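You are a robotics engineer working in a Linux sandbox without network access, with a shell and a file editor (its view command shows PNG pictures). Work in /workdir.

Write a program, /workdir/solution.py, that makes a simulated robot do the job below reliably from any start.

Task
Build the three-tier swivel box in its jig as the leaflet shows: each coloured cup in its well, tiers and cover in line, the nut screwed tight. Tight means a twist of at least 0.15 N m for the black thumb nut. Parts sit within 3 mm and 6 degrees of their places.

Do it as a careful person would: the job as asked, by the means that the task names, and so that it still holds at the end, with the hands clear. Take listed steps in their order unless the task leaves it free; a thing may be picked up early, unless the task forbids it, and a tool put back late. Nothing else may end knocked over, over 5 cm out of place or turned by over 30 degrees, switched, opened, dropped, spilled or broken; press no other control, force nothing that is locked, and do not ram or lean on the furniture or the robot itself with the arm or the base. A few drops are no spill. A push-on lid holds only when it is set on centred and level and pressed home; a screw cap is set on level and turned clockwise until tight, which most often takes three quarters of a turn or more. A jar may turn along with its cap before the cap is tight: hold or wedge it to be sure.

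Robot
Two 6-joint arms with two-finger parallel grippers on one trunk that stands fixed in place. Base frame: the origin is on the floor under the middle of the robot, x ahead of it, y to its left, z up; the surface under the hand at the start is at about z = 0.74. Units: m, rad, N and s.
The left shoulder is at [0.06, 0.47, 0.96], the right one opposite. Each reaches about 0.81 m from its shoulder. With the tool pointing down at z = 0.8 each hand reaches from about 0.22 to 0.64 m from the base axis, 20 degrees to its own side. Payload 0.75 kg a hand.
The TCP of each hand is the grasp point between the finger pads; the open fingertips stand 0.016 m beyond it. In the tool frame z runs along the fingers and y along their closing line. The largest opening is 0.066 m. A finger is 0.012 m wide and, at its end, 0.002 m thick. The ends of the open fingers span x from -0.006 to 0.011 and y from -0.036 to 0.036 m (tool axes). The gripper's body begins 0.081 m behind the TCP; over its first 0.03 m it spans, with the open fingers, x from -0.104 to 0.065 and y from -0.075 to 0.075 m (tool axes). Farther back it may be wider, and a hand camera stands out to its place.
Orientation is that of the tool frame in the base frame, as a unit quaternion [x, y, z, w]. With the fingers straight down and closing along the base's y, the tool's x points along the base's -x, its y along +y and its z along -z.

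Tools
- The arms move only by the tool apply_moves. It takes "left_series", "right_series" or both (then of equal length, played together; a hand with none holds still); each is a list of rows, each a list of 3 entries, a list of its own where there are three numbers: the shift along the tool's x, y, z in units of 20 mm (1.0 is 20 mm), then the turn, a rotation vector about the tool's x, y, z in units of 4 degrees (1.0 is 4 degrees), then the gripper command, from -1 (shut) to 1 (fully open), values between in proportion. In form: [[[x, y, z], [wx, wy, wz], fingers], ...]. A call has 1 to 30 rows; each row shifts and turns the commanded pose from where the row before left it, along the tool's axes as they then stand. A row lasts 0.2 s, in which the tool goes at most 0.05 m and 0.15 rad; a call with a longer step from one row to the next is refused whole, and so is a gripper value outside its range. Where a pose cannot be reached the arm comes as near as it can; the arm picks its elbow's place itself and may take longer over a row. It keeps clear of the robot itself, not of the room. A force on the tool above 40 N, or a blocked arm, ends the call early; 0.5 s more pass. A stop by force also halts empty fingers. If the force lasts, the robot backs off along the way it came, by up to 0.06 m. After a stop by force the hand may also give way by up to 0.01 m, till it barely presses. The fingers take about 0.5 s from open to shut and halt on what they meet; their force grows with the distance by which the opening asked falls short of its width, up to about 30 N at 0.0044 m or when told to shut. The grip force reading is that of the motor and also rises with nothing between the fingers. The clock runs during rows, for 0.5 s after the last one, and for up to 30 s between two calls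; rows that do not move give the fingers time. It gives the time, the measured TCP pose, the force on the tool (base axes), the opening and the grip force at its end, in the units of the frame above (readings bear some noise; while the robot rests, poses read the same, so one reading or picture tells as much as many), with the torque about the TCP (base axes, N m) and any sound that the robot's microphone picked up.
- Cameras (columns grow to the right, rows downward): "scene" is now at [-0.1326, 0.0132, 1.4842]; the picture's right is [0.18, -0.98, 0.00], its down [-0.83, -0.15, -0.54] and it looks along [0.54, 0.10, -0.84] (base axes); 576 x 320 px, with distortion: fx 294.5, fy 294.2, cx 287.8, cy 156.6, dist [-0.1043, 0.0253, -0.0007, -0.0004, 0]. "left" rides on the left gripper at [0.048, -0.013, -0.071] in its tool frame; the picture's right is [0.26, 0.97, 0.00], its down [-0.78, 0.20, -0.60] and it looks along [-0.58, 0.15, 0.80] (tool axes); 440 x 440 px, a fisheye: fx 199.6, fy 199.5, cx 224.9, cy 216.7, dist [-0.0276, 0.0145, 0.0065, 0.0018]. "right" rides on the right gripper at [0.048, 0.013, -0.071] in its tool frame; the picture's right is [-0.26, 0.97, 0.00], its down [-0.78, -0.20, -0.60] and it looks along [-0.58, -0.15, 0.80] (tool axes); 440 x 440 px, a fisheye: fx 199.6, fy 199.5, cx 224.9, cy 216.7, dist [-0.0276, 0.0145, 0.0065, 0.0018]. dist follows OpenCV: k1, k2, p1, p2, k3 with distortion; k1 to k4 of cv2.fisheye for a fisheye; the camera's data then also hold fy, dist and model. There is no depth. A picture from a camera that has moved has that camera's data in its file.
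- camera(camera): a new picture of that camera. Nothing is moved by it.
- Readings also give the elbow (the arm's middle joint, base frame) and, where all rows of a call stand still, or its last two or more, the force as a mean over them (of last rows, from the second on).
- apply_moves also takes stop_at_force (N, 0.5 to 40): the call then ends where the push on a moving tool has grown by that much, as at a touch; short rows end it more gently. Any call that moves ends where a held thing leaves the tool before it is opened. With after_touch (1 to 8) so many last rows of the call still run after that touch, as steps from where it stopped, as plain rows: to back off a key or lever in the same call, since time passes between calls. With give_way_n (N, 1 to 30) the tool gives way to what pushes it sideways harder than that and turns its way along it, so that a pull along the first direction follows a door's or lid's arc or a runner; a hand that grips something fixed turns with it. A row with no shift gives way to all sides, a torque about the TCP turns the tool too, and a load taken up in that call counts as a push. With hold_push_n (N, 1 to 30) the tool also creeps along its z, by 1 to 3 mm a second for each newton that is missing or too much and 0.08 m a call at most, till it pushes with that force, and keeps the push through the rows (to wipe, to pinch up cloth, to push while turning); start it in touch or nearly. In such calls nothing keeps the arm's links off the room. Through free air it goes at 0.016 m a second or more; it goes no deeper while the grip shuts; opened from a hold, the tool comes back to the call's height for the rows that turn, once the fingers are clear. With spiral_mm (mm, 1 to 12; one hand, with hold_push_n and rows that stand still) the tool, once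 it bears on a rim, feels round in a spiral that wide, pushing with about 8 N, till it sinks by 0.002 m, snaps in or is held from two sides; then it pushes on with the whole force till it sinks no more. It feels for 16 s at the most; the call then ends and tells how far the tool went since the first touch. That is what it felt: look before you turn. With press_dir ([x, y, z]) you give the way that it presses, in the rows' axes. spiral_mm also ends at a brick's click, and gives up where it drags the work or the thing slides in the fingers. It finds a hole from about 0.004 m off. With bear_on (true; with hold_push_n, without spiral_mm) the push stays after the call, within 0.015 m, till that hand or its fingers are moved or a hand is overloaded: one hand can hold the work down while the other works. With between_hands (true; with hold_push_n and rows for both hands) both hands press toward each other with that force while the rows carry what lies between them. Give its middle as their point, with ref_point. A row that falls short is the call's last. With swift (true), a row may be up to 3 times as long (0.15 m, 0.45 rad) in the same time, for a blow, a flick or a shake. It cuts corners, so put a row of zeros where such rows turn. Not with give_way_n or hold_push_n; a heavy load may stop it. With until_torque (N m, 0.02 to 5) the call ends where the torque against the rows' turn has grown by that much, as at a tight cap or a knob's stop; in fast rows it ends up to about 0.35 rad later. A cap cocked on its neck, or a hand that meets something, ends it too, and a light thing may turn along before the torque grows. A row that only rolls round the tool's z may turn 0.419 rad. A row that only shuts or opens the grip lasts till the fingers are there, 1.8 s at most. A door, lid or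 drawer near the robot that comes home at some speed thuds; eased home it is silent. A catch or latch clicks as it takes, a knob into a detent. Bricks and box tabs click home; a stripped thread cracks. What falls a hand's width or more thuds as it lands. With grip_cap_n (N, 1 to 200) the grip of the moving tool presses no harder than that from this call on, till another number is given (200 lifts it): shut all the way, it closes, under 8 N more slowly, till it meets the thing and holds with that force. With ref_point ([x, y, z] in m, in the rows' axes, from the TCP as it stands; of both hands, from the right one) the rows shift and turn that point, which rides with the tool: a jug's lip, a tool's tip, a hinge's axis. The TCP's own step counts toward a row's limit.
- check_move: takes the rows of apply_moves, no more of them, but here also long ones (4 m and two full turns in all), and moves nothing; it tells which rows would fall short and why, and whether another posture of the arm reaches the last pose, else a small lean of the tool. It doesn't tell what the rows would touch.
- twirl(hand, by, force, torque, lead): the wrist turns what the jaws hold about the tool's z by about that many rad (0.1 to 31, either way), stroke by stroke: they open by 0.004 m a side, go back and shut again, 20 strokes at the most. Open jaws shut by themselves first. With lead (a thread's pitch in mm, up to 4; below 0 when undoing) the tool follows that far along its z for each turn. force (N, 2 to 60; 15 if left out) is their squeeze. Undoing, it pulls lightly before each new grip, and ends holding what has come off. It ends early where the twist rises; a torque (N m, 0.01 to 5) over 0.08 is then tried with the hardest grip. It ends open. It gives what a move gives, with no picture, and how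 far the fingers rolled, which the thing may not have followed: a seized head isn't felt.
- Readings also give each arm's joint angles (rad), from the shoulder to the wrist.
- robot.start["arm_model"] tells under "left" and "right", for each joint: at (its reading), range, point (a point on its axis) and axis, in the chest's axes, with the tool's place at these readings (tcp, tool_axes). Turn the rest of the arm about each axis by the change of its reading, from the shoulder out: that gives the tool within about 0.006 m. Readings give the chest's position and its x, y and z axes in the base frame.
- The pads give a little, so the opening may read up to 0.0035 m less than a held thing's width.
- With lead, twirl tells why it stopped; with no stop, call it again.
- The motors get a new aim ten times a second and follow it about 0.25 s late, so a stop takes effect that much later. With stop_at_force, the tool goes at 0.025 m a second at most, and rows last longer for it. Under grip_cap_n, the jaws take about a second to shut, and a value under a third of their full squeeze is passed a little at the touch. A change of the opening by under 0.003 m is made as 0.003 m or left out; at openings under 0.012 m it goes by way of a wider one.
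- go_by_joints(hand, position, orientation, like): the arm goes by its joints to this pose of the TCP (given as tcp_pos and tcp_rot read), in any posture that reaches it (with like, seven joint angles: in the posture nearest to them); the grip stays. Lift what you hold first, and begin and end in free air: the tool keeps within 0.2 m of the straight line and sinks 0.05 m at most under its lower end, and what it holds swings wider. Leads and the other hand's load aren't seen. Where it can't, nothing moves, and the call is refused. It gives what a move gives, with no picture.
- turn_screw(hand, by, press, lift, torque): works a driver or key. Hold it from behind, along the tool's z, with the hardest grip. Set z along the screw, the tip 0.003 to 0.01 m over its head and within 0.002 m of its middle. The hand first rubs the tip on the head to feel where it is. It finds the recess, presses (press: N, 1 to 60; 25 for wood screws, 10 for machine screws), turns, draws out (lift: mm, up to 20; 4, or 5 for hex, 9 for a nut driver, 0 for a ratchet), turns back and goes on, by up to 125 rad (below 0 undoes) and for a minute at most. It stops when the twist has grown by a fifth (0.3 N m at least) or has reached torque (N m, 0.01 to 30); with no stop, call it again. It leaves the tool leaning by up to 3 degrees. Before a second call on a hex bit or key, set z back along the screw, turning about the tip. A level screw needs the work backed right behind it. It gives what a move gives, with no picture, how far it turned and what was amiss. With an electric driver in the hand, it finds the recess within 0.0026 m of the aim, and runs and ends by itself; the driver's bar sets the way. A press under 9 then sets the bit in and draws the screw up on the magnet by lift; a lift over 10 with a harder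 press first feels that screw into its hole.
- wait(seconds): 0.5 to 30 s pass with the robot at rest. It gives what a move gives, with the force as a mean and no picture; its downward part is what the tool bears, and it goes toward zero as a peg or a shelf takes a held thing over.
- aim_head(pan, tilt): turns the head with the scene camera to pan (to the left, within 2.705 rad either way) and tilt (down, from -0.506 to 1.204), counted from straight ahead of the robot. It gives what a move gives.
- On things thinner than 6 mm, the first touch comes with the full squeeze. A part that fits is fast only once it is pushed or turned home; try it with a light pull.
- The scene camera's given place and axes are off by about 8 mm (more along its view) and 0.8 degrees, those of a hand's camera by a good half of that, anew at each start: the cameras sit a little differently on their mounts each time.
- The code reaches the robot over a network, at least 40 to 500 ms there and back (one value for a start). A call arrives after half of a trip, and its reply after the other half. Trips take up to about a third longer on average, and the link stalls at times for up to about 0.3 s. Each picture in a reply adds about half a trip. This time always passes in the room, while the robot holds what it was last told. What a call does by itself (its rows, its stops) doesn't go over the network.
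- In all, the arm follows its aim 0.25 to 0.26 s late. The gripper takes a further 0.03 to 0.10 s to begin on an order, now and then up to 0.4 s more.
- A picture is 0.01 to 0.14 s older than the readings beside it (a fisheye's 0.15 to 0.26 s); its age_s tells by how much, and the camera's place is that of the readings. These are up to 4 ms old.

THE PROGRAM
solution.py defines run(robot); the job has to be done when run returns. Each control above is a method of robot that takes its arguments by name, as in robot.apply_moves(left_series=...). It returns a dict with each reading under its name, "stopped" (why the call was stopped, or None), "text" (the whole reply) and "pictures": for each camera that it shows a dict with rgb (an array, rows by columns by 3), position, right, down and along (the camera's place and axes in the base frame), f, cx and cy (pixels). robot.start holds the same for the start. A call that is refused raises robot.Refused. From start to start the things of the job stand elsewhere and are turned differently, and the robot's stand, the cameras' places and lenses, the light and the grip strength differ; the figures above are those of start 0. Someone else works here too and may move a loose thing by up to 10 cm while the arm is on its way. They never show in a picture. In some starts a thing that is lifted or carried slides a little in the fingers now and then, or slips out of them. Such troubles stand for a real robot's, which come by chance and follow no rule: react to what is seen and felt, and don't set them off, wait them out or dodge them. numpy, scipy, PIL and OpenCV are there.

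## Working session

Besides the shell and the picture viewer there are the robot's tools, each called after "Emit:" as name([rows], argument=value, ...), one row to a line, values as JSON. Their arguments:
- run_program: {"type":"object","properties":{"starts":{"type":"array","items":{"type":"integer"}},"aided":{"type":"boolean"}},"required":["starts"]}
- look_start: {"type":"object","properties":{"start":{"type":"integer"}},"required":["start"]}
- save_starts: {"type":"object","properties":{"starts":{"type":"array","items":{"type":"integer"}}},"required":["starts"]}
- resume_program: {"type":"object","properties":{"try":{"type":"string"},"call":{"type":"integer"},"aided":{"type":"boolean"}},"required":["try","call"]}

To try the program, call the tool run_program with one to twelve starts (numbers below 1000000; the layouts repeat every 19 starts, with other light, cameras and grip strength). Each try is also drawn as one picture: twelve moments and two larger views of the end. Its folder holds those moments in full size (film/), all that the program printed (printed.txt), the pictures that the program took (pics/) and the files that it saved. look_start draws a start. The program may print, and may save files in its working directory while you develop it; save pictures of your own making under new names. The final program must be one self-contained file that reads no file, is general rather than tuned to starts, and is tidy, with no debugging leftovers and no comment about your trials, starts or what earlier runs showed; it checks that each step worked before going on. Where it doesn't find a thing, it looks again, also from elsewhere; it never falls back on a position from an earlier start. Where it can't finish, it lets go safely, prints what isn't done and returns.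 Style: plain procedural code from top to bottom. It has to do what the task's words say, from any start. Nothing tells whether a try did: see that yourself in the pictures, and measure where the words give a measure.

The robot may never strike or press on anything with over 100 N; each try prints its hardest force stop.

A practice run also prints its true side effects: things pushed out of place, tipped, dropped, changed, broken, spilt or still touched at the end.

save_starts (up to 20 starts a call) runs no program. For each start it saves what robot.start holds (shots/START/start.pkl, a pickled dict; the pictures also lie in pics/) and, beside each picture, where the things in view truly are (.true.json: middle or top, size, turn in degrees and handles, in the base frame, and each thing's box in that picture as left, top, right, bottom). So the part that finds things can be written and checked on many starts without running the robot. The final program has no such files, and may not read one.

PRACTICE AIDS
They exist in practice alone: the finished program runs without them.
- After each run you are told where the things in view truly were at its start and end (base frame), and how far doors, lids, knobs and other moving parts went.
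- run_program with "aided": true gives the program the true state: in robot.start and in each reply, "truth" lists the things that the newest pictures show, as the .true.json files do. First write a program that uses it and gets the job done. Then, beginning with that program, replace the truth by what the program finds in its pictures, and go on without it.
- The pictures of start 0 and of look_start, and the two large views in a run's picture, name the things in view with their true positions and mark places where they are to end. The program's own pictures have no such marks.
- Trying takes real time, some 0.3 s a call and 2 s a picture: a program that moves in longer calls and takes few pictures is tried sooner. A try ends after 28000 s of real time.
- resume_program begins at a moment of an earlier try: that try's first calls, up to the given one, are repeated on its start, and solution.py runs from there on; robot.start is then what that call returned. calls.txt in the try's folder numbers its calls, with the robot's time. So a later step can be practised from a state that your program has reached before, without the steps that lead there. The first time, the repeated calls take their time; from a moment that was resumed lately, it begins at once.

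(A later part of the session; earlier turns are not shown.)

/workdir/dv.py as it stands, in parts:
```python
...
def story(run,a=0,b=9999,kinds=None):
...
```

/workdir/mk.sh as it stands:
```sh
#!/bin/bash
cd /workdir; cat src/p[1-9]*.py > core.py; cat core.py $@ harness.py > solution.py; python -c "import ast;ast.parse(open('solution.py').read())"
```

```bash
cd /workdir && cat src/p9a_hand.py src/p9b_box.py
```

```text
# ---------------------------------------------------------------- picking up and putting down

def sight_part(job, arm, picture, part, doubt, threshold=0.6):
    """Measure a part that lies about where it is thought to; False if it isn't there."""
    score, pose = fit_part(picture, part["kind"], part["pose"], doubt, blocks_for(job, arm, picture, part))
    note("part", score=score, moved=gap(part["pose"], pose))  # dbg
    if score > threshold:
        part["pose"] = pose
    return score > threshold


def holds(arm, kind):
    return -4.5 * MM < arm["opening"] - SHAPES[kind]["width"] < 4 * MM


def open_up(arm, opening):
    """Open the fingers and see that they did: tips wedged in a well would take its tier along."""
    for _ in range(3):
        set_fingers(arm, opening)
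        if arm["opening"] > opening - 4 * MM:
            return
        say("WEDGED")  # dbg
    raise RuntimeError("the fingers are wedged")


def lose(arm, part):
    """The part is gone from its place or from the fingers: rise clear and mark it as missing."""
    say("LOST")  # dbg
    part.update(pose=None, near=tool(arm)[:3, 3], placed=False)
    arm["held"] = None
    open_up(arm, open_for(part["kind"]))
    move(arm, shift(z=0.04) @ tool(arm), 0.015)
    return False


def squeezed(kind, pose):
    """A part's pose in the tool frame once the pads have drawn it into the middle and squared it up."""
    centre = frame(pose[:3, 3] if SHAPES[kind]["round"] else PAD)
    side = pose[:3, 1] * np.sign(pose[1, 1])
    if not SHAPES[kind]["round"]:
        pose = centre @ nudge(np.r_[0, 0, 0, np.cross(side, (0, 1, 0))]) @ inv(centre) @ pose
    return shift(y=-pose[1, 3]) @ pose


def shut_on(arm, part):
    """Shut the fingers on a part; False if they don't stop at its width."""
    part["in hand"] = part["as gripped"] = squeezed(part["kind"], inv(tool(arm)) @ part["pose"])
    set_fingers(arm, 0)
    arm["held"] = part
    return holds(arm, part["kind"])


def pick(job, arm, part, leg):
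    """Come down on a part, measuring it at three heights, grip it and lift it; False if it is lost."""
    kind, grasp = part["kind"], leg["grasp"]
    part["pose"] = leg["from"]
    set_fingers(arm, leg["opening"])
    travel(job, arm, shift(z=0.045) @ part["pose"] @ grasp)
    if not sight_part(job, arm, take_picture(arm), part, lying(4, 3, kind)):
        return lose(arm, part)
    move(arm, shift(z=0.015) @ part["pose"] @ grasp, 0.012, rest=2)
    if not sight_part(job, arm, take_picture(arm), part, lying(1.5, 1.5, kind), 0.5):
        return lose(arm, part)
    move(arm, shift(z=0.001) @ part["pose"] @ grasp, 0.004, rest=1)
    if miss(arm, part["pose"] @ grasp)[2] > 7 * MM:
        part["blocked"] += 1
        say("BLOCKED")  # dbg
        return lose(arm, part)
    settle(arm, part["pose"] @ grasp, 1.3 * MM, tries=3)
    sight_part(job, arm, take_picture(arm), part, lying(1, 1, kind), 0.5)
    note("grasp", miss=miss(arm, part["pose"] @ grasp))  # dbg
    if shut_on(arm, part):
        move(arm, shift(z=0.02) @ tool(arm), 0.01, rest=2)
    if not holds(arm, kind):
        return lose(arm, part)
    sight_held(arm, take_picture(arm))
    return True


def carry(job, arm, goal):
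    """Bring the held part to a pose; False if it is lost on the way."""
    part = arm["held"]
    for _ in range(3):
        stopped = travel(job, arm, goal @ inv(part["in hand"]))
        if not holds(arm, part["kind"]):
            return lose(arm, part)
        if not stopped:
            break
    return True


def release(arm, opening):
    """Open the fingers and rise clear of the part."""
    part = arm["held"]
    pose = tool(arm) @ part["in hand"]
    part["pose"], arm["held"] = upright(*pose[:3, 3], yaw_of(pose)), None
    open_up(arm, opening)
    move(arm, shift(z=0.04) @ tool(arm), 0.012, rest=2)


def put_down(job, arm, goal, measure=True):
    """Set the held part on the table; False if it is lost on the way."""
    part = arm["held"]
    if not carry(job, arm, shift(z=0.02) @ goal):
        return False
    if measure:
        sight_held(arm, take_picture(arm))
    move(arm, shift(z=-0.003) @ goal @ inv(part["in hand"]), 0.005, rest=1, free=False)
    release(arm, open_for(part["kind"]))
    part.update(pose=goal, blocked=0)
    return True


def drag_out(job, part):
    """Draw a part that no grasp reaches into the open with one fingertip; False if there is no way to."""
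    drag = plan_drag(job, part)
    if drag is None:
        return False
    hand, touch, pull = drag
    say("\ndrag %s %s %s" % (hand, f1(touch[:3, 2], 1), f1(pull[:3, 3])))  # dbg
    arm, planned = use(job, hand), part["pose"][:3, 3].copy()
    set_fingers(arm, FULL_OPENING)
    travel(job, arm, shift(z=0.03) @ touch)
    for height in (0.008, -0.005):
        picture = take_picture(arm)
        sight_jig(job, arm, picture)
        sight_part(job, arm, picture, part, lying(3, 3, part["kind"]))
        goal = frame(part["pose"][:3, 3] - planned) @ shift(z=height) @ touch
        move(arm, goal, 0.004, rest=2, free=height > 0)
        note("down", miss=miss(arm, goal))  # dbg
    follow(arm, between(arm, goal, pull @ goal, 0.005), rest=1, free=False)
    note("down", miss=miss(arm, pull @ goal))  # dbg
    move(arm, shift(z=0.03) @ pull @ goal, 0.01, rest=1)
    part.update(pose=None, near=planned + pull[:3, 3], blocked=0)
    return True


def bring_over(job, arm, leg, height):
    """Carry the held part to a height over its goal. If it has slid too far to go on with, it is put back."""
    part = arm["held"]
    if not carry(job, arm, shift(z=height) @ leg["to"]):
        return False
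    picture = take_picture(arm)
    seen = sight_held(arm, picture)
    sight_jig(job, arm, picture)
    swung = lean_of(leg["to"] @ leg["grasp"] @ part["in hand"]) > 14 * DEG
    if (seen and not swung and joint_room(arm, leg["to"] @ inv(part["in hand"])) > -0.04) or part["put back"] > 1:
        return True
    say("PUTBACK %s %s" % (seen, swung))  # dbg
    part["put back"] += 1
    part["in hand"] = inv(leg["grasp"])
    put_down(job, arm, leg["from"], measure=False)
    return False


# ---------------------------------------------------------------- stacking the box

SLABS = ("pale tier", "dark tier", "cover")
WELL_DEPTH = 19.0
CUP_LEAD = 5.0
LEVEL_ODDS = 4
NUT_LEAD = 3.2
CLEAR_OF_STOP = 3.5 * DEG
PROBES = [(0, 0), (0, 0), (1.5, 0), (-1.5, 0), (0, 1.5), (0, -1.5), (0, 0), (3, 0), (-3, 0),
          (1.5, 2), (-1.5, -2), (1.5, -2), (-1.5, 2), (0, 0)]


def hole_of(kind):
    return np.eye(4) if SHAPES[kind]["round"] else shift(POST_X * MM)


def on_post(job, kind, height, yaw=0.0):
    """The pose of a part that is threaded on the post with its foot so many millimetres above the table."""
    return job["jig"] @ shift(POST_X * MM, 0, height * MM) @ turn(2, yaw) @ inv(hole_of(kind))


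def swivelling(kind, height, degrees):
    """The doubt about a part that is on the post."""
    return spread((0.8, 0.8, height), (0.3, 0.3, 0.01 if SHAPES[kind]["round"] else degrees), hole_of(kind))


def in_well(job, x, level):
    """Where a cup is let go: with its foot just inside a well of the topmost tier."""
    tier = job["parts"][SLABS[level - 1]]["pose"] if level else job["jig"]
    return upright(*at(tier, (x * MM, 0, 0))[:2], TABLE + (LEVELS[level] - CUP_LEAD) * MM, 0)


def look_at_box(job, arm):
    """A picture in which the held part is measured and the arm is calibrated afresh."""
    picture = take_picture(arm)
    if arm["held"]:
        sight_held(arm, picture)
    sight_jig(job, arm, picture)
    return picture


def cocked(seat, heading):
    """The pose of a cup that is caught askew in its well, with its rim highest towards a heading."""
    middle = shift(z=8.6 * MM)
    return shift(z=4.9 * MM) @ seat @ middle @ turn(2, heading) @ turn(1, -35 * DEG) @ inv(middle)


def sight_in_well(job, arm, name, seat):
    """The pose of a cup in its well, be it level or cocked; None if it isn't seen there."""
    picture = look_at_box(job, arm)
    camera = inv(picture["pose"])
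    blocks = picture["blocks"] + [(camera @ job["jig"], planes) for planes in JIG["solids"][2:]]
    doubt = doubt_at(picture, seat) + spread((1.2, 1.2, 0.7), (1, 1, 0.01))
    fits = [search(picture, CUP_MOUTH, camera @ seat, doubt, blocks)]
    blocks.append((camera @ seat, solid(corners((-40, 40, -40, 40, 0, WELL_DEPTH)))))
    shape, doubt = dict(SHAPES["cup"], edges=CUP_MOUTH["edges"]), spread(1, (6, 6, 0.01), shift(z=8.6 * MM))
    fits += [search(picture, shape, camera @ cocked(seat, heading), doubt, blocks, 300, 1)
             for heading in np.arange(0, 360, 30) * DEG]
    fit = max(filter(None, fits), key=lambda fit: evidence(fit) + LEVEL_ODDS * (fit is fits[0]), default=None)
    fit and say("%s%.2f%s" % ("home" if fit is fits[0] else "COCKED", fit["score"], f1(gap(seat, picture["pose"] @ fit["pose"])[:3])))  # dbg
    if fit and fit["score"] > 0.45 and name_of(picture, "cup", picture["pose"] @ fit["pose"], None) == name:
        return picture["pose"] @ fit["pose"]
    return None


def press_level(arm, seat, pose):
    """Press the high side of a cocked cup down with the shut fingertips."""
    start, high = tool(arm), -pose[:2, 2] / np.hypot(*pose[:2, 2])
    tip = min(FINGERTIP @ start[:3, :3].T, key=lambda corner: corner[2])
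    touch = frame(seat[:3, 3] + np.r_[10.5 * high, CUP_PROFILE[-1][1] - 2] * MM - tip, start[:3, :3])
    set_fingers(arm, 0)
    move(arm, shift(z=0.02) @ touch, 0.008, rest=2)
    settle(arm, shift(z=0.018) @ touch, MM, tries=3)
    move(arm, touch, 0.003, rest=2, free=False)
    note("down", miss=miss(arm, touch))  # dbg
    move(arm, shift(z=0.02) @ touch, 0.008)
    move(arm, start, 0.01, rest=1)
    set_fingers(arm, open_for("cup"))


def lower_cup(job, arm, goal, x, level):
    """Bring the held cup's foot as far into its well as the fingertips allow; gives its seat there."""
    cup = arm["held"]
    move(arm, shift(z=0.015) @ goal @ inv(cup["in hand"]), 0.004, rest=2)
    picture = look_at_box(job, arm)
    if level:
        sight_part(job, arm, picture, job["parts"][SLABS[level - 1]], swivelling("tier", 0.2, 2))
    mouth = frame(in_well(job, x, level)[:3, 3], goal[:3, :3]) @ shift(z=CUP_LEAD * MM)
    lead = np.clip(at(inv(cup["in hand"]), FINGERTIP)[:, 2].min() - 1.5 * MM, 3 * MM, 7 * MM)
    goal = shift(z=-lead) @ mouth @ inv(cup["in hand"])
    settle(arm, shift(z=0.011) @ goal, 0.9 * MM, cup["in hand"])
    note("lined", miss=miss(arm, goal, cup["in hand"]))  # dbg
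    for push in (1, 4):
        if miss(arm, goal, cup["in hand"])[2] > 2 * MM:
            move(arm, shift(z=-push * MM) @ goal, 0.004, rest=2, free=False)
            note("down", miss=miss(arm, goal, cup["in hand"]))  # dbg
            if arm["borne"] > TOUCH_FORCE:
                break
    return shift(z=-WELL_DEPTH * MM) @ mouth


def put_in_well(job, arm, name, leg, x, level):
    """Lower the held cup into its well, let go, and see that it sits level there."""
    cup = arm["held"]
    if not bring_over(job, arm, leg, 0.024):
        return False
    seat = lower_cup(job, arm, leg["to"], x, level)
    if holds(arm, "cup"):
        release(arm, SHAPES["cup"]["width"] + 8 * MM)
    else:
        lose(arm, cup)
    cup["pose"] = seat
    return settle_cup(job, arm, name)


def settle_cup(job, arm, name):
    """See that a cup is in its well, and press it level if it is cocked."""
    cup = job["parts"][name]
    for _ in range(5):
        pose = sight_in_well(job, arm, name, cup["pose"])
        if pose is None:
            move(arm, shift(z=0.015) @ tool(arm), 0.01, rest=2)
        elif lean_of(pose) > 12 * DEG:
            press_level(arm, cup["pose"], pose)
        else:
            return True
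    if pose is None:
        return lose(arm, cup)
    raise RuntimeError(f"the {name} stays cocked in its well")


def sunk(job, arm):
    """How many millimetres the held part's hole is down the post: the less of what joints and picture tell."""
    part, picture = arm["held"], take_picture(arm)
    sight_held(arm, picture)
    hole = inv(picture["pose"]) @ picture["tool"] @ part["in hand"] @ hole_of(part["kind"])
    fit = fit_jig(job, arm, picture, spread(1, 0.3))
    jigs = [inv(picture["pose"]) @ job["jig"]] + ([fit["pose"]] if fit else [])
    say("dip%.1f/%s" % (POST_TOP - (inv(jigs[0]) @ hole)[2, 3] / MM, fit and f1((inv(fit["pose"]) @ hole)[:3, 3] - np.array([POST_X, 0, POST_TOP]) * MM)))  # dbg
    return min(POST_TOP - (inv(jig) @ hole)[2, 3] / MM for jig in jigs)


def find_post(job, arm, entry):
    """Dip the held part onto the post's tip until its hole takes it. The post is loose, so a miss is lifted off."""
    part, hole = arm["held"], hole_of(arm["held"]["kind"])
    for along, across in PROBES:
        aim = frame(turn(2, yaw_of(tool(arm)))[:3, :2] @ (along * MM, across * MM)) @ entry
        move(arm, shift(z=0.007) @ aim @ inv(part["in hand"]), 0.004, rest=2)
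        look_at_box(job, arm)
        settle(arm, shift(z=0.005) @ aim @ inv(part["in hand"]), 0.5 * MM, part["in hand"] @ hole)
        note("lined", miss=miss(arm, aim @ inv(part["in hand"]), part["in hand"] @ hole))  # dbg
        for push, promising in ((7.5, 0.7), (11, 3), (14, np.inf)):
            move(arm, shift(z=-push * MM) @ aim @ inv(part["in hand"]), 0.003, rest=2, free=False)
            depth = sunk(job, arm)
            if depth > (NUT_LEAD - 0.8 if part["kind"] == "nut" else 5) or not holds(arm, part["kind"]):
                return
            if depth < promising:
                break
        move(arm, shift(z=0.018) @ entry @ inv(part["in hand"]), 0.008, rest=2)
        look_at_box(job, arm)
    raise RuntimeError(f"the hole of the {part['kind']} does not take the post")


def slide_down(arm, goal):
    """Lower the held part along the post a little at a time, so that it is never forced where it binds."""
    part, hole, tries = arm["held"], hole_of(arm["held"]["kind"]), 3
    left = lambda: miss(arm, goal @ inv(part["in hand"]), part["in hand"] @ hole)[2]
    while tries and left() > 0.5 * MM and holds(arm, part["kind"]):
        before = left()
        height = max(before - 0.013, -0.003 * (4 - tries))
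        move(arm, shift(z=height) @ goal @ inv(part["in hand"]), 0.005, rest=2, free=False)
        note("down", miss=miss(arm, goal @ inv(part["in hand"]), part["in hand"] @ hole))  # dbg
        if left() > before - 0.003:
            tries -= 1
            sight_held(arm, take_picture(arm))


def height_on_post(job, arm, part, heights):
    """Look for a part on the post near each of these heights; gives the height found, or None."""
    kind, picture, fits = part["kind"], look_at_box(job, arm), []
    yaw = yaw_of(inv(job["jig"]) @ part["pose"])
    for height in heights:
        fits.append(fit_part(picture, kind, on_post(job, kind, height, yaw), swivelling(kind, 1.5, 2),
                             blocks_for(job, arm, picture, part)))
    score, part["pose"] = max(fits, key=lambda fit: fit[0])
    say("seat%.2f%s,%.1f" % (score, f1(gap(on_post(job, kind, heights[0]), part["pose"] @ hole_of(kind) @ turn(2, -yaw_of(inv(job["jig"]) @ part["pose"])) @ inv(hole_of(kind)))[:3]), yaw_of(inv(job["jig"]) @ part["pose"]) / DEG))  # dbg
    return (part["pose"][2, 3] - TABLE) / MM if score > 0.5 else None


def put_on_post(job, arm, leg):
    """Thread the held part on the post, take it down, let go, and see that it is down."""
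    part, goal = arm["held"], leg["to"]
    kind, seat = part["kind"], (goal[2, 3] - TABLE) / MM
    if not bring_over(job, arm, leg, (POST_TOP - seat + 24) * MM):
        return False
    find_post(job, arm, shift(z=(POST_TOP - seat) * MM) @ goal)
    snapshot("entered", job)  # dbg
    for _ in range(5):
        if kind != "nut":
            slide_down(arm, goal)
        release(arm, open_for(kind))
        highest = max(seat, (part["pose"][2, 3] - TABLE) / MM)
        height = height_on_post(job, arm, part, np.arange(seat, highest + 5, 4))
        if height is None:
            return lose(arm, part)
        if height < seat + 2:
            part["pose"][2, 3] = goal[2, 3]
            return True
        say("STUCK")  # dbg
        move(arm, part["pose"] @ leg["grasp"], 0.005, rest=2)
        settle(arm, part["pose"] @ leg["grasp"], MM, tries=3)
        shut_on(arm, part)
        sight_held(arm, take_picture(arm))
    raise RuntimeError(f"the {kind} sticks on the post")


def square_up(job):
    """Swivel each tier and the cover against the jig's stop with the shut fingertips."""
    maps, points, options = height_maps(job), hand_cloud(0), []
    for hand, arm in job["arms"].items():
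        for heading, tilt in ((heading, tilt) for heading in (75, 90, 105) for tilt in (34, 42, 50)):
            touches = [job["jig"] @ shift(-55 * MM, -21 * MM, height * MM) @ pointing(heading * DEG, tilt * DEG)
                       @ shift(2 * MM, 0, -16 * MM) for height in (LEVELS[:3] + LEVELS[1:4]) / 2]
            starts = [frame(-0.028 * job["jig"][:3, 1]) @ touch for touch in touches]
            cost = max(pose_cost(arm, maps, start, points, 0.03) for start in starts)
            options.append((cost if min(joint_room(arm, touch) for touch in touches) > 0.05 else np.inf,
                            (hand, starts, touches)))
    cost, (hand, starts, touches) = cheapest(options)
    if not np.isfinite(cost):
        raise RuntimeError("the side of the box is out of reach")
    arm = use(job, hand)
    set_fingers(arm, 0)
    travel(job, arm, starts[0])
    for start, touch in zip(starts, touches):
        move(arm, start, 0.01, rest=1)
        move(arm, touch, 0.004, rest=2, free=False)
        note("down", miss=miss(arm, touch))  # dbg
        move(arm, start, 0.008, rest=1)
    move(arm, shift(z=0.05) @ starts[-1], 0.015)


def out_of_line(job):
    """The names of the slabs that a look from the side doesn't show in line with the jig."""
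    hands = sorted(job["arms"], key=lambda hand: job["arms"][hand]["parked"])
    for hand, tilt in ((hand, tilt) for hand in hands for tilt in (25, 10)):
        target = at(job["jig"], (0, 0, 0.05))
        bearing = np.arctan2(*(target - shoulder(hand))[1::-1])
        picture = look_at(job, hand, target, 0.19, yaw_of(job["jig"]) + np.pi / 2 - bearing, tilt * DEG)
        if picture and sight_jig(job, job["arms"][hand], picture):
            break
    else:
        return list(SLABS)
    askew, camera = [], inv(picture["pose"])
    for level, name in enumerate(SLABS):
        part = job["parts"][name]
        blocks = picture["blocks"] + [(camera @ on_post(job, job["parts"][other]["kind"], LEVELS[above]),
                                       SHAPES[job["parts"][other]["kind"]]["solids"][0])
                                      for above, other in enumerate(SLABS) if above > level]
        score, pose = fit_part(picture, part["kind"], on_post(job, part["kind"], LEVELS[level]),
                               swivelling(part["kind"], 0.3, 2), blocks)
        off = gap(on_post(job, part["kind"], LEVELS[level]), pose)
        say("line%.2f%s,%.1f" % (score, f1(off[:3]), off[5] / DEG))  # dbg
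        if score < 0.45 or np.hypot(*off[:2]) > 2.3 * MM or abs(off[5]) > 2.5 * DEG:
            askew.append(name)
    return askew
```

```bash
cd /workdir && cat src/p6_find.py src/p9c_nut.py; cat runs/053_start3006/printed.txt
```

```text
# ---------------------------------------------------------------- finding things on the table

CELL = 2 * MM
MAP_CORNER = np.array([0.08, -0.7])
MAP_SIZE = (420, 700)
MAP_POINTS = np.dstack([*(np.indices(MAP_SIZE) * CELL + MAP_CORNER[:, None, None]), np.full(MAP_SIZE, TABLE)])
CUP_HUES = {"red": 209, "orange": 186, "yellow": 160, "green": 75, "blue": -9, "purple": 277}


def cells(points):
    return np.clip(np.round((points[..., :2] - MAP_CORNER) / CELL).astype(int), 0, np.array(MAP_SIZE) - 1)


def footprint(points):
    return cv2.convexHull(np.int32(cells(points)[:, ::-1]))


def disc(radius):
    return cv2.getStructuringElement(cv2.MORPH_ELLIPSE, (2 * round(radius / CELL) + 1,) * 2)


def top_view(picture, height, blocks=()):
    """The picture's features laid flat on the map at a height above the table, and which cells it shows."""
    points = at(inv(picture["pose"]) @ shift(z=height), MAP_POINTS)
    pixels = project(picture, points)
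    steep = picture["pose"][2, 3] - TABLE - height > 0.38 * np.linalg.norm(points, axis=2)
    shown = in_view(picture, pixels) & (points[..., 2] > 0) & steep
    coarse = shown[1::3, 1::3].copy()
    for place, planes in blocks:
        coarse[coarse] = ~hidden(at(inv(place), points[1::3, 1::3][coarse]), inv(place)[:3, 3], planes)
    shown &= cv2.erode(cv2.resize(np.uint8(coarse), MAP_SIZE[::-1]), disc(CELL)) > 0
    return cv2.remap(features(picture), np.float32(pixels), None, cv2.INTER_LINEAR), shown


def table_colour(pictures):
    """The commonest colour of the middle of the table in the pictures of one camera."""
    middle = np.hypot(MAP_POINTS[..., 0] - 0.4, MAP_POINTS[..., 1] / 2) < 0.18
    views = (top_view(picture, 0, picture.get("blocks", ())) for picture in pictures)
    colours = np.vstack([view[shown & middle] for view, shown in views])
    colours = colours[::len(colours) // 1000 + 1]
    alike = cdist(colours[:, 1:], colours[:, 1:]) < 0.05
    return np.median(colours[alike[alike.sum(1).argmax()]], axis=0)


def unlike_table(view, colour):
    return np.clip((np.linalg.norm(view[..., 1:] - colour[1:], axis=2) - 0.08) / 0.06, 0, 1)


def patches(stuff, shown, length, width, yaws, threshold):
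    """Places where a rounded patch of this size is filled and has bare table round it, best first."""
    reach = round((length / 2 + 0.02) / CELL)
    x, y = (np.indices((2 * reach + 1,) * 2) - reach) * CELL
    corner = width / 2 if length == width else 4 * MM
    filled, bare = np.float32(stuff * shown), np.float32((1 - stuff) * shown)
    rates = []
    for yaw in yaws:
        along, across = np.abs(x * np.cos(yaw) + y * np.sin(yaw)), np.abs(y * np.cos(yaw) - x * np.sin(yaw))
        out = np.hypot((along - length / 2 + corner).clip(0), (across - width / 2 + corner).clip(0)) - corner
        inner, outer = np.float32(out < -2 * MM), np.float32(np.abs(out - 0.004 - 0.15 * width) < 3 * MM)
        rates.append(cv2.filter2D(filled, -1, inner / inner.sum()) + cv2.filter2D(bare, -1, outer / outer.sum()) - 1)
    best, which = np.max(rates, 0), np.argmax(rates, 0)
    found = []
    while best.max() > threshold and len(found) < 12:
        near = cv2.GaussianBlur(best, (0, 0), 1.5) + 0.1 * best
        cell = np.unravel_index(np.where(best > threshold, near, -9).argmax(), MAP_SIZE)
        found.append(upright(*MAP_POINTS[cell], yaws[which[cell]]))
        best[np.linalg.norm(MAP_POINTS - MAP_POINTS[cell], axis=2) < 0.4 * (length + width) / 2 + 0.01] = -1
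    return found


def colour_at(picture, pose, points):
    pixels = project(picture, at(inv(picture["pose"]) @ pose, points))
    return np.median(cv2.remap(features(picture), np.float32(pixels[None]), None, cv2.INTER_LINEAR)[0], axis=0)


def lying(millimetres, degrees, kind):
    """The doubt about a part that lies flat."""
    return spread((millimetres, millimetres, 0.3), (0.1, 0.1, 0.01 if SHAPES[kind]["round"] else degrees))


def fit_part(picture, kind, pose, doubt, blocks, draws=3000):
    """A part's pose in the world and how well the picture bears it out."""
    fit = search(picture, SHAPES[kind], inv(picture["pose"]) @ pose, doubt_at(picture, pose) + doubt, blocks, draws)
    if fit is None:
        return 0, pose
    seen = picture["pose"] @ fit["pose"]
    return fit["score"], upright(*seen[:3, 3], yaw_of(seen))


def name_of(picture, kind, pose, table):
    """What a thing of this shape is, going by its colour."""
    height = SHAPES[kind]["height"] / MM
    if not SHAPES[kind]["round"]:
        top = colour_at(picture, pose, ring(40, 0, height, 8)[:, :3] * [1, 2, 1])
        pale = top[0] > colour_at(picture, pose, ring(0, 0, 0, 60)[:, :3] * [1.5, 1, 1])[0]
        return ("cover" if pale else None) if kind == "cover" else "pale tier" if pale else "dark tier"
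    light, blue, green = colour_at(picture, pose, ring(0, 0, height, 0.38 * SHAPES[kind]["width"] / MM)[:, :3])
    hue, strength = np.arctan2(green, blue), np.hypot(green, blue)
    if kind == "nut":
        return "nut" if strength < 0.2 and light < table[0] - 0.15 else None
    if kind == "collar":
        return "collar" if strength > 0.25 and abs(wrap(hue - 160 * DEG)) < 30 * DEG else None
    return min(CUP_HUES, key=lambda name: abs(wrap(hue - CUP_HUES[name] * DEG))) + " cup" if strength > 0.25 else None


def hole_first(picture, pose):
    """The cover's pose with its x towards the end that has the dark hole."""
    darkness = [colour_at(picture, end, ring(POST_X, 0, COVER_HEIGHT, 7)[:, :3])[0]
                - min(colour_at(picture, end, ring(POST_X + x, y, COVER_HEIGHT, 1)[:, :3])[0]
                      for x in (-2, 0, 2) for y in (-2, 0, 2)) for end in (pose, pose @ turn(2, np.pi))]
    return pose @ turn(2, np.pi * np.argmax(darkness)), abs(darkness[0] - darkness[1]) > 0.15


def spot_parts(picture, table, blocks):
    """The parts that lie on the table in a picture, each as its name, how good the sight is, and its pose."""
    sights, taken = [], np.zeros(MAP_SIZE, np.uint8)
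    for kinds, height, fill in ((("tier", "cover"), 10, 0.6), (("cup", "nut"), 11, 0.6), (("collar",), 5, 0.55)):
        view, shown = top_view(picture, height * MM, blocks)
        size = np.ptp(SHAPES[kinds[-1]]["body"], axis=0)
        is_round = SHAPES[kinds[0]]["round"]
        yaws = [0] if is_round else np.arange(0, 180, 10) * DEG
        for place in patches(unlike_table(view, table), shown, size[0], size[0] if is_round else size[1], yaws, fill):
            if taken[tuple(cells(place[:3, 3]))]:
                continue
            options = []
            for kind, yaw in [(kind, yaw) for kind in kinds for yaw in ([0, np.pi] if kind == "tier" else [0])]:
                score, pose = fit_part(picture, kind, place @ turn(2, yaw), lying(3.5, 4, kind), blocks, 1000)
                name = name_of(picture, kind, pose, table)
                options += [(score, name, pose, kind)] if name else []
            score, name, pose, kind = max(options, key=lambda option: option[0], default=(0,) * 4)
            pose, sure = hole_first(picture, pose) if name == "cover" else (pose, True)
            if score > (0.58 if is_round else 0.66) and sure:
                cv2.fillConvexPoly(taken, footprint(at(pose, SHAPES[kind]["body"])), 1)
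                sights.append((name, score - np.linalg.norm(picture["pose"][:3, 3] - pose[:3, 3]), pose))
    return sights


def spot_jigs(picture):
    """Where the scene picture may show the jig, likeliest first."""
    view, shown = top_view(picture, BOARD[5] * MM)
    stuff, fits = unlike_table(view, table_colour([picture])), []
    for place in patches(stuff, shown, 0.17, 0.09, np.arange(0, 180, 10) * DEG, 0.35)[:5]:
        for pose in (place, place @ turn(2, np.pi)):
            fit = search(picture, JIG, inv(picture["pose"]) @ pose, spread((8, 8, 2), (0.5, 0.5, 4)), [])
            if fit:
                seen = picture["pose"] @ fit["pose"]
                fits.append((fit["score"], upright(*seen[:2, 3], TABLE, yaw_of(seen))))
    return sorted(fits, key=lambda fit: -fit[0])


# ---------------------------------------------------------------- screwing the nut

PITCH = 1.0
TIGHT, FIRM, WRIST_FRICTION = 0.15, 0.21, 0.05
FREE_TURNS = (POST_TOP - NUT_LEAD - LEVELS[4]) / PITCH


def nut_pose(job, heading):
    """Where the turns made so far have brought the nut, with its x towards a heading."""
    height = max(POST_TOP - NUT_LEAD - PITCH * job["turns"], LEVELS[4])
    return frame(on_post(job, "nut", height)[:3, 3]) @ turn(2, heading)


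def best_stroke(job):
    """The hand, the grasp and the headings, clockwise, that turn the nut in few strokes with a well bent elbow."""
    maps, points, options = height_maps(job, job["parts"]["nut"]), hand_cloud(open_for("nut")), []
    for hand, arm in job["arms"].items():
        headings = np.arctan2(*(nut_pose(job, 0)[:3, 3] - shoulder(hand))[1::-1]) + np.arange(120, -121, -5) * DEG
        for tilt in range(0, 50, 6):
            grasp = grasp_pose("nut", tilt)
            poses = [nut_pose(job, heading) @ grasp for heading in headings]
            costs = np.array([pose_cost(arm, maps, pose, points, 0.03) for pose in poses])
            elbows = np.array([joints_for(arm, pose)[2] for pose in poses])
            for bend, penalty in ((0.78, 0), (0.68, 1), (0.55, 3)):
                good = (costs < 4.5) & (elbows > bend)
                for span in np.split(np.arange(len(good)), np.flatnonzero(np.diff(good)) + 1):
                    if len(span) > 5 and good[span[0]]:
                        options.append((60 / len(span) + (tilt / 30) ** 2 + 0.3 * costs[span].mean() + penalty,
                                        (hand, grasp, headings[span[0]], headings[span[-1]])))
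    if not options:
        raise RuntimeError("the nut is out of reach for turning")
    return cheapest(options)[1]


def stroke(job, arm, grasp, start, end, until):
    """Turn the gripped nut from one heading towards another. Gives the heading reached.

    The pads roll off a nut that stands still, so strokes are short near the end and stop at a high twist.
    """
    heading, peak = start, 0
    while heading > end and job["turns"] < until and holds(arm, "nut"):
        step = min(heading - end, (60 if job["turns"] < FREE_TURNS - 1.2 else 15) * DEG)
        poses, count = [], int(np.ceil(step / 0.12))
        for _ in range(count):
            heading -= step / count + 1e-9
            job["turns"] += step / count / (2 * np.pi)
            poses.append(nut_pose(job, heading) @ grasp)
        if follow(arm, poses, rest=2, free=False):
            break
        peak = max(peak, arm["twist"] - WRIST_FRICTION)
        say("%.2f" % arm["twist"])  # dbg
        if peak > FIRM or (job["turns"] > FREE_TURNS + 0.15 and start - heading > 40 * DEG):
            break
    job["twists"].append(peak)
    return heading


def is_tight(job):
    """The fingers ride over the knurls of a tight nut, so not every stroke feels its twist; each sets it firmer."""
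    peaks = np.flatnonzero(np.array(job["twists"]) > TIGHT)
    return len(peaks) >= 8 or (len(peaks) >= 2 and len(job["twists"]) - peaks[0] > 11)


def grip_nut(job, arm, grasp, heading):
    """Shut the fingers on the nut, but only once they truly stand round it."""
    goal = nut_pose(job, heading) @ grasp
    for _ in range(3):
        look_at_box(job, arm)
        settle(arm, goal, 0.8 * MM, inv(grasp), 3)
        off = miss(arm, goal, inv(grasp))
        note("grasp", miss=off)  # dbg
        if np.hypot(*off[:2]) < 2.5 * MM and abs(off[2]) < 5 * MM:
            set_fingers(arm, 0)
            return holds(arm, "nut")
        move(arm, shift(z=0.012) @ goal, 0.005, rest=1)
        move(arm, goal, 0.004, rest=2)
    return False


def screw(job, until):
    """Turn the nut clockwise, stroke by stroke, until it has made so many turns in all or is tight.

    Gives the height at which it is then seen.
    """
    hand, grasp, start, end = best_stroke(job)
    say("\nscrew %s t%.0f %.0f" % (hand[0], np.arccos(-grasp[2, 2]) / DEG, (start - end) / DEG))  # dbg
    arm, nut, misses = use(job, hand), job["parts"]["nut"], 0
    set_fingers(arm, open_for("nut"))
    travel(job, arm, shift(z=0.02) @ nut_pose(job, start) @ grasp)
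    look_at_box(job, arm)
    move(arm, nut_pose(job, start) @ grasp, 0.005, rest=2)
    while not is_tight(job) and job["turns"] < until and misses < 4:
        say("| %.1f" % job["turns"])  # dbg
        gripped = grip_nut(job, arm, grasp, start)
        misses += not gripped
        heading = stroke(job, arm, grasp, start, end, until) if gripped else start
        set_fingers(arm, open_for("nut"))
        if gripped and not is_tight(job) and job["turns"] < until:
            follow(arm, [nut_pose(job, back) @ grasp for back in np.arange(start, heading, -0.12)[::-1]], rest=2)
    move(arm, shift(z=0.04) @ tool(arm), 0.012, rest=2)
    nut["pose"] = nut_pose(job, 0)
    height = height_on_post(job, arm, nut, [(nut["pose"][2, 3] - TABLE) / MM, POST_TOP - NUT_LEAD])
    if height is None:
        raise RuntimeError("the nut is no longer seen on the post")
    return height


def run_down(job):
    """Screw the nut to within a turn of the collar, and see that it has come down that far."""
    for _ in range(3):
        height = screw(job, FREE_TURNS - 1)
        if height < LEVELS[4] + PITCH + 3:
            return
        job["turns"] = (POST_TOP - NUT_LEAD - height) / PITCH
    raise RuntimeError("the nut does not run down its thread")


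Stopped: the collar is out of reach. Not done: putting in the collar, putting in the nut, tightening the nut.
```

```bash
cd /workdir && ./mk.sh && md5sum solution.py
```

```text
a7ac10d1893bb50ad91323f1d6dea5f1  solution.py
```

Emit:
run_program(starts=[3006,3004], aided=true)

```text
start 3006: the program ran to its end; ended at 1376 s after 740 calls; force stops 0; side effects: none; picture: runs/054_start3006/film.png
truly, at the start (base frame, m): pale tier middle [0.518, 0.229, 0.751], turned -88.0 degrees; dark tier middle [0.632, -0.188, 0.751], turned -110.0 degrees; swivel cover middle [0.528, -0.234, 0.746], turned 100.0 degrees; little lacquered cup middle [0.461, -0.008, 0.748], turned 9.0 degrees; little lacquered cup middle [0.357, 0.113, 0.748], turned 172.0 degrees; little lacquered cup middle [0.722, 0.327, 0.748], turned 132.0 degrees; little lacquered cup middle [0.42, 0.24, 0.748], turned -52.0 degrees; little lacquered cup middle [0.436, 0.067, 0.748], turned -145.0 degrees; little lacquered cup middle [0.402, 0.185, 0.748], turned 93.0 degrees; black thumb nut middle [0.411, -0.173, 0.752], turned 179.0 degrees; bottom tier middle [0.55, 0.03, 0.793], turned -90.0 degrees
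truly, at the end (base frame, m): pale tier middle [0.55, 0.03, 0.778], turned -91.0 degrees; dark tier middle [0.55, 0.029, 0.801], turned -91.0 degrees; swivel cover middle [0.55, 0.03, 0.819], turned -91.0 degrees; brass collar middle [0.549, -0.02, 0.829], turned -166.0 degrees; black thumb nut middle [0.549, -0.02, 0.845], turned 80.0 degrees; stepped roof middle [0.45, -0.59, 0.769], turned -90.0 degrees; grooved post middle [0.6, -0.462, 0.797], turned -90.0 degrees
truly, parts that move: door lever turns from 0 (shut) to 40 (open) degrees: -0 at the start, -0 to -0 on the way, -0 at the end
The box is built and the nut is tight.
calls 740 t 1375.8 cpu 60 MB 298

start 3004: the program ran to its end; ended at 1070 s after 685 calls; force stops 0; side effects: none; picture: runs/054_start3004/film.png
truly, at the start (base frame, m): pale tier middle [0.567, 0.3, 0.751], turned 76.0 degrees; dark tier middle [0.582, -0.133, 0.751], turned -82.0 degrees; swivel cover middle [0.441, -0.267, 0.746], turned -92.0 degrees; little lacquered cup middle [0.405, 0.392, 0.748], turned 171.0 degrees; little lacquered cup middle [0.454, 0.334, 0.748], turned 153.0 degrees; little lacquered cup middle [0.329, 0.113, 0.748], turned -80.0 degrees; little lacquered cup middle [0.403, -0.07, 0.748], turned -57.0 degrees; little lacquered cup middle [0.422, 0.07, 0.748], turned -92.0 degrees; little lacquered cup middle [0.565, 0.168, 0.748], turned -112.0 degrees; brass collar middle [0.375, -0.003, 0.744], turned -82.0 degrees; black thumb nut middle [0.31, -0.317, 0.752], turned -160.0 degrees; bottom tier middle [0.5, 0.03, 0.793], turned -90.0 degrees; grooved post middle [0.55, -0.462, 0.797], turned -90.0 degrees
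truly, at the end (base frame, m): pale tier middle [0.5, 0.03, 0.778], turned -91.0 degrees; dark tier middle [0.5, 0.03, 0.801], turned -90.0 degrees; swivel cover middle [0.5, 0.03, 0.819], turned -90.0 degrees; brass collar middle [0.499, -0.02, 0.829], turned -109.0 degrees; black thumb nut middle [0.499, -0.02, 0.845], turned -151.0 degrees; stepped roof middle [0.4, -0.59, 0.769], turned -90.0 degrees; grooved post middle [0.55, -0.462, 0.797], turned -90.0 degrees; grooved post middle [0.55, -0.528, 0.797], turned 0.0 degrees; grooved post middle [0.55, -0.592, 0.797], turned -90.0 degrees; post holder middle [0.55, -0.56, 0.75], turned -90.0 degrees
truly, parts that move: door lever turns from 0 (shut) to 40 (open) degrees: -0 at the start, -0 to -0 on the way, -0 at the end
The box is built and the nut is tight.
calls 685 t 1069.7 cpu 60 MB 297
```

```bash
cd /workdir && python -c "
from dv import *
story('054_start3006')
story('054_start3004')
"; cat runs/053_start3006/calls.txt | awk '{print}' | head -5; tail -5 runs/053_start3006/calls.txt; grep -c . runs/053_start3006/calls.txt
```

```text
 missing []
38 red cup l  t24 c1.2: p0.88/0.6,-1.0 p0.88/0.5,0.1 p0.86/0.2,0.2 G[-1.0,1.8,-2.1] L@55[0.6,-0.3,10.7] D[0.7,-1.0,0.2] home0.85[-0.2,0.4,1.0]
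59 yellow cup l  t30 c1.8: p0.85/2.5,-1.0 p0.88/0.7,-0.4 p0.80/0.2,0.4 G[0.6,1.7,-0.5] L@80[-0.1,-1.3,10.9] D[-0.8,0.6,1.2] home0.86[-1.2,0.0,0.8]
84 pale tier l STAGE t0 c0.4: p0.83/2.9,0.8 p0.79/0.2,0.0 p0.74/0.2,-0.3 G[-0.2,2.1,0.5]
101 pale tier r  t48 c7.0: p0.88/2.2,1.0 p0.84/0.5,0.2 p0.82/0.3,-0.1 G[-0.7,-0.2,2.9] L@122[-0.1,0.4,2.8] dip7.2/[0.1,0.2,-7.9] D[4.0,1.7,61.2] D[0.8,0.6,50.1] D[3.8,1.4,41.9] D[1.2,1.3,29.5] D[1.8,1.3,18.4] D[1.8,1.2,6.7] D[2.3,1.3,0.3] seat0.86[-0.2,0.4,0.7],3.6
134 green cup l  t36 c2.4: p0.88/1.7,0.1 p0.87/0.3,0.5 p0.82/0.3,0.6 G[-0.7,0.3,-0.8] p0.83/1.1,0.5 L@156[0.3,-0.5,12.0] D[0.1,0.1,0.1] home0.87[-1.0,-1.1,0.1]
160 orange cup l  t30 c1.8: p0.86/1.5,-0.6 p0.85/0.2,0.6 p0.84/0.4,0.5 G[-0.9,2.1,-2.9] p0.78/0.8,-0.3 L@181[-0.5,0.6,7.1] D[-1.1,1.0,0.4] home0.85[-0.7,-0.3,0.5]
185 dark tier r  t48 c6.2: p0.86/0.9,0.7 p0.84/0.3,-0.1 p0.83/0.2,0.1 G[-1.1,-0.6,1.1] L@203[-0.0,-0.5,1.0] dip0.2/[1.6,-1.4,-0.6] L@213[0.0,-0.2,1.0] dip4.7/[2.3,-1.0,-4.7] dip8.6/[2.0,-1.1,-8.5] D[-1.4,-0.1,34.6] D[-0.9,-0.1,25.2] D[-0.2,0.2,16.7] D[-2.0,0.0,7.1] D[-0.4,0.1,0.8] D[-0.2,0.2,0.4] seat0.81[-0.3,-0.4,0.1],4.3
227 blue cup l  t18 c0.8: p0.87/0.8,-0.9 p0.88/0.6,-0.3 p0.87/0.1,0.1 G[0.3,0.6,2.6] p0.68/0.6,-0.9 L@245[-0.4,0.3,10.1] D[-0.0,0.2,0.1] home0.84[-0.7,-0.4,1.2]
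249 purple cup l  t30 c1.8: p0.88/1.1,-0.8 p0.89/0.4,0.2 p0.86/0.2,0.5 G[-0.9,1.0,0.3] p0.71/0.8,0.2 L@268[-0.5,0.2,13.1] D[-0.9,1.0,-0.1] home0.85[-1.9,-1.9,0.5]
272 cover r STAGE t0 c0.6: p0.90/1.3,-0.7 p0.90/0.3,0.2 p0.90/0.3,-0.1 G[-1.1,0.0,-1.8]
290 cover r  t48 c5.6: p0.87/1.0,-0.3 p0.86/0.2,-0.0 p0.86/0.5,-0.0 G[-0.6,-0.8,0.2] L@311[1.5,-0.5,4.2] dip5.4/[0.7,-1.0,-5.5] D[-0.4,-0.1,13.5] D[0.3,-0.5,2.8] D[1.7,0.3,0.1] seat0.87[0.3,0.1,0.6],3.1
320 collar l  t42 c9.0: p0.81/3.6,0.1 p0.81/0.2,0.4 p0.81/0.3,0.4 G[0.3,-0.1,1.1] L@343[-0.3,0.2,0.2] dip1.9/[0.1,2.3,-1.6] dip8.7/[-0.0,1.2,-8.7] D[1.2,-0.1,0.1] seat0.83[-0.1,-0.3,0.1],73.5
351 nut r  t30 c3.1: p0.89/3.3,-0.1 p0.85/0.1,0.6 p0.84/0.1,-0.0 G[-1.2,-0.6,-1.6] L@375[-0.2,-0.9,4.5] dip0.4/[-1.0,-0.7,-0.0] L@382[-0.0,0.5,3.4] dip3.1/[-1.1,0.6,-2.9] seat0.85[-0.5,1.0,-0.9],133.5 
screw r t36 80 | 0.0 G[-1.7,-0.8,-4.8] -0.03 0.00 | 0.2 G[-0.2,-0.6,-2.9] 0.01 0.04 | 0.4 G[0.4,-0.1,0.6] 0.08 0.03 | 0.7 G[-1.5,-1.1,-2.7] -0.11 -0.11 | 0.9 G[0.6,0.1,-0.4] -0.04 -0.17 | 1.1 G[0.5,0.3,-1.1] -0.06 -0.13 | 1.3 G[0.3,0.0,-0.1] -0.00 0.04 | 1.6 G[-0.1,0.4,0.5] -0.15 -0.06 | 1.8 G[0.4,-0.5,-0.8] -0.11 -0.04 | 2.0 G[0.6,0.2,0.7] 0.01 -0.03 | 2.2 G[-0.3,0.7,0.4] -0.02 -0.01 | 2.4 G[0.1,0.8,-0.2] -0.00 -0.05 | 2.7 G[-1.7,-0.2,-3.9] -0.04 -0.10 | 2.9 G[0.9,0.7,0.1] -0.01 -0.14 | 3.1 G[0.3,-0.7,-0.7] -0.12 -0.13 | 3.3 G[-0.7,0.3,-0.4] -0.16 -0.02 | 3.6 G[0.3,-0.0,0.1] -0.07 -0.17 | 3.8 G[-0.2,-0.5,-1.0] -0.11 -0.01 | 4.0 G[0.6,-0.4,0.2] -0.05 0.02 | 4.2 G[0.1,0.3,-1.5] 0.03 0.03 | 4.4 G[0.0,-0.1,1.4] -0.11 -0.06 | 4.7 G[0.2,-1.8,-2.8] -0.01 -0.04 | 4.9 G[-0.7,0.0,-3.1] -0.08 -0.10 | 5.1 G[-0.1,0.2,-1.8] -0.05 -0.10 | 5.3 G[0.1,0.1,-0.1] 0.05 0.05 0.14 -0.08 0.03 seat0.82[0.1,1.0,-0.0],89.6 D[-4.5,-2.5,-3.8] D[-4.8,-2.7,-2.5] D[-4.5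,-1.7,-3.9] line0.84[0.8,-0.5,0.3],-0.7 line0.89[0.9,0.3,-0.1],-0.7 line0.77[1.4,-0.1,-0.2],-0.6 
screw r t36 80 | 5.5 G[-0.0,0.3,-3.9] -0.00 0.02 -0.01 -0.03 0.04 0.00 | 5.8 G[0.1,0.5,-0.6] -0.04 0.00 0.03 -0.13 0.03 0.02 | 6.0 G[0.7,-0.2,-0.9] 0.02 0.02 0.12 0.13 0.29 | 6.2 G[0.0,-0.4,-0.6] 0.16 0.22 -0.02 0.15 0.18 0.28 | 6.4 G[-0.6,-0.3,-0.7] 0.21 0.21 0.06 0.24 0.20 0.30 | 6.6 G[0.3,0.7,-0.3] 0.21 0.04 0.21 | 6.8 G[0.4,0.1,-0.3] 0.31 | 6.8 G[0.0,0.4,0.0] 0.20 0.01 0.15 | 6.9 G[-0.2,-0.8,-1.0] 0.17 0.04 0.08 | 7.1 G[-0.4,0.5,-0.3] 0.37 | 7.1 G[0.4,-0.5,-0.6] 0.25 0.04 0.17 | 7.2 G[0.7,0.1,0.3] 0.19 0.01 0.31 seat0.81[-0.8,1.1,-0.5],89.6 line0.88[0.7,-0.8,0.2],-0.5 line0.89[0.6,-0.2,-0.4],-0.6 line0.82[0.4,-0.7,-0.5],-0.5
 missing []
38 red cup l  t-12 c0.8: p0.88/0.9,-0.8 p0.82/0.4,0.5 p0.77/0.1,0.9 G[-0.7,0.3,-1.1] L@59[-0.1,-0.5,10.0] D[-0.7,-1.0,2.1] D[-0.2,-1.0,0.5] home0.86[0.1,0.3,1.0]
64 yellow cup l  t18 c1.1: p0.88/1.4,0.9 p0.85/0.3,0.2 p0.82/0.2,-0.1 G[-0.4,-0.2,-0.2] L@81[0.5,0.1,11.9] D[-0.2,0.6,-0.9] home0.89[0.2,-0.2,1.0]
85 pale tier l  t-36 c4.6: p0.82/0.4,-0.2 p0.75/0.0,-0.4 p0.75/0.3,-0.3 G[-2.2,0.5,-0.3] L@105[0.3,-0.1,3.8] dip1.8/[-1.5,-0.7,-2.2] dip4.6/None dip7.4/None D[-0.9,-1.4,58.5] D[0.6,-2.1,51.8] D[-0.0,-1.8,45.0] D[0.4,-1.4,37.8] D[0.6,-1.7,30.4] D[0.4,-1.1,24.2] D[1.6,-2.0,18.5] D[0.8,-1.0,12.2] D[0.9,-2.0,6.8] D[0.6,-1.2,2.9] D[0.5,-0.9,1.6] D[0.6,-1.8,0.8] seat0.78[-0.6,0.5,0.4],3.3
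128 green cup l  t12 c0.6: p0.87/1.4,-0.9 p0.87/0.3,-0.0 p0.84/0.6,0.3 G[-2.0,-0.9,-0.8] p0.84/0.3,-0.1 L@150[-0.7,0.5,7.1] D[0.4,-0.0,-1.0] home0.90[-1.1,-0.2,0.5]
154 orange cup l  t24 c1.1: p0.85/1.8,-0.5 p0.86/1.0,-0.9 p0.85/0.3,0.2 G[-1.8,-0.6,0.2] p0.79/0.4,-0.1 L@171[0.2,-0.8,11.7] D[0.4,-1.3,-0.5] home0.90[-1.0,-2.1,0.7]
175 dark tier r  t36 c4.3: p0.86/0.4,-0.1 p0.82/0.7,0.2 p0.81/0.2,0.2 G[0.2,-0.2,1.6] L@193[0.0,-0.3,1.6] dip5.8/[1.2,-0.4,-6.2] D[1.8,1.4,37.5] D[-0.1,0.7,25.9] D[-0.4,0.8,14.9] D[-0.6,1.0,3.3] D[0.3,1.2,0.1] seat0.81[-0.4,0.0,-0.2],3.3
203 blue cup l  t12 c0.4: p0.87/0.5,-0.5 p0.86/0.4,-0.3 p0.83/0.3,0.1 G[-0.4,-0.3,0.7] p0.67/1.0,-0.8 L@220[-0.8,0.4,7.5] D[-0.1,1.4,0.7] home0.88[-1.1,-0.2,0.9]
224 purple cup l  t24 c1.0: p0.89/1.2,-0.5 p0.87/0.7,0.3 p0.87/1.1,0.3 G[-0.7,-1.5,1.8] p0.64/0.3,0.1 L@240[-0.6,0.0,9.6] D[-0.3,1.0,-1.7] home0.90[-1.1,-1.4,0.4]
244 cover r  t36 c2.9: p0.88/1.5,-0.6 p0.87/0.1,-0.4 p0.86/0.3,0.5 G[-0.7,-0.9,1.6] L@261[0.2,0.1,5.4] dip6.1/[1.3,-0.6,-6.3] D[0.5,1.6,13.2] D[-1.3,0.1,1.1] D[-0.7,0.6,0.3] seat0.86[1.1,-1.2,0.8],3.7
270 collar r  t18 c3.1: p0.74/0.8,-0.1 p0.74/0.5,0.2 p0.76/0.1,0.2 G[-1.2,-1.1,-0.8] L@290[0.6,0.6,0.4] dip6.1/[0.4,0.4,-6.4] D[0.3,0.8,1.0] D[0.5,0.9,0.3] seat0.83[0.3,-0.9,1.0],123.4
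298 nut r  t24 c2.0: p0.86/3.0,-0.2 p0.86/0.5,0.6 p0.84/0.5,0.1 G[-0.1,-0.0,-0.0] L@314[-0.0,-0.0,4.4] dip2.7/[-0.5,1.9,-3.1] seat0.86[-1.0,1.7,-0.8],133.4 
screw r t30 105 | 0.0 G[1.5,2.1,-4.2] G[0.5,0.7,-3.7] -0.03 -0.03 | 0.3 G[0.3,0.6,0.4] 0.09 0.01 | 0.6 G[-0.1,0.3,-0.5] -0.02 0.00 | 0.9 G[0.2,0.1,0.5] -0.05 0.01 | 1.2 G[-0.4,0.1,-1.2] -0.02 0.00 | 1.5 G[0.8,-0.0,0.9] -0.02 0.07 | 1.7 G[-0.1,0.7,-1.0] 0.02 -0.04 | 2.0 G[0.1,-0.0,-2.4] 0.00 0.04 | 2.3 G[-0.2,-0.2,1.0] -0.03 -0.01 | 2.6 G[-0.1,0.0,-0.2] -0.12 0.04 | 2.9 G[0.0,0.2,-1.0] 0.00 -0.04 | 3.2 G[0.1,-0.3,-0.3] -0.13 -0.04 | 3.5 G[-1.5,-0.9,-1.3] -0.06 0.07 | 3.8 G[0.4,0.1,-1.3] -0.04 0.10 | 4.1 G[0.1,0.4,-0.2] -0.13 -0.03 | 4.4 G[-0.1,0.5,0.2] -0.08 0.04 | 4.7 G[0.2,-0.1,-2.5] 0.01 -0.04 | 5.0 G[-1.6,-0.8,-0.2] -0.12 -0.06 | 5.2 G[-1.3,-0.0,-0.9] 0.00 -0.03 -0.01 -0.04 seat0.85[1.0,2.0,-0.8],90.4 D[-2.2,-5.0,2.0] D[-2.4,-3.8,0.7] D[-2.3,-1.1,1.5] line0.87[0.1,-0.4,0.2],-0.7 line0.90[0.3,0.2,-0.1],-0.8 line0.83[0.2,-0.0,-0.6],-0.8 
screw r t30 105 | 5.5 G[0.0,-0.6,0.0] 0.02 -0.01 -0.02 -0.03 -0.01 0.00 0.03 | 5.8 G[0.1,-0.3,-1.5] 0.09 0.00 -0.03 0.04 0.01 0.02 0.19 | 6.1 G[0.4,0.3,-0.1] 0.10 0.04 0.13 -0.01 0.11 0.16 0.10 | 6.4 G[0.1,0.2,-0.1] 0.08 0.18 0.07 0.07 0.13 0.13 | 6.7 G[0.4,-0.4,-1.1] 0.05 0.16 0.00 | 6.8 G[-0.4,0.1,-0.6] 0.14 0.09 -0.05 | 6.9 G[-0.2,0.6,0.3] 0.24 0.12 -0.06 | 7.0 G[0.6,-0.3,0.2] 0.12 0.13 -0.01 | 7.2 G[0.2,0.2,-1.0] 0.14 0.15 -0.00 | 7.3 G[-0.8,0.2,0.0] 0.18 -0.01 0.01 | 7.4 G[0.2,-0.1,-1.0] 0.13 0.11 0.03 | 7.5 G[0.7,0.1,1.3] 0.10 0.22 0.02 | 7.7 G[0.3,0.2,-2.1] 0.12 0.05 -0.02 | 7.8 G[-1.4,-0.2,-0.2] 0.20 0.04 0.02 | 7.9 G[0.3,-0.6,-2.1] 0.19 0.08 0.05 | 8.0 G[0.3,-0.2,0.3] 0.18 0.05 0.10 | 8.2 G[-0.8,0.1,-0.9] 0.21 -0.01 0.03 | 8.3 G[-0.5,-0.3,-2.3] 0.16 0.07 0.02 seat0.80[-1.9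,1.5,-0.5],90.4 line0.85[-0.4,-0.6,0.3],-0.4 line0.90[-0.3,0.2,-0.2],-0.5 line0.83[-0.4,-0.4,-0.4],-0.5
1 5.5 s apply_moves
2 9.5 s apply_moves
3 11.1 s aim_head
4 12.5 s wait
5 12.9 s camera
329 629.3 s apply_moves
330 632.1 s apply_moves
331 632.5 s camera
332 636.8 s apply_moves
333 643.3 s apply_moves
333
```

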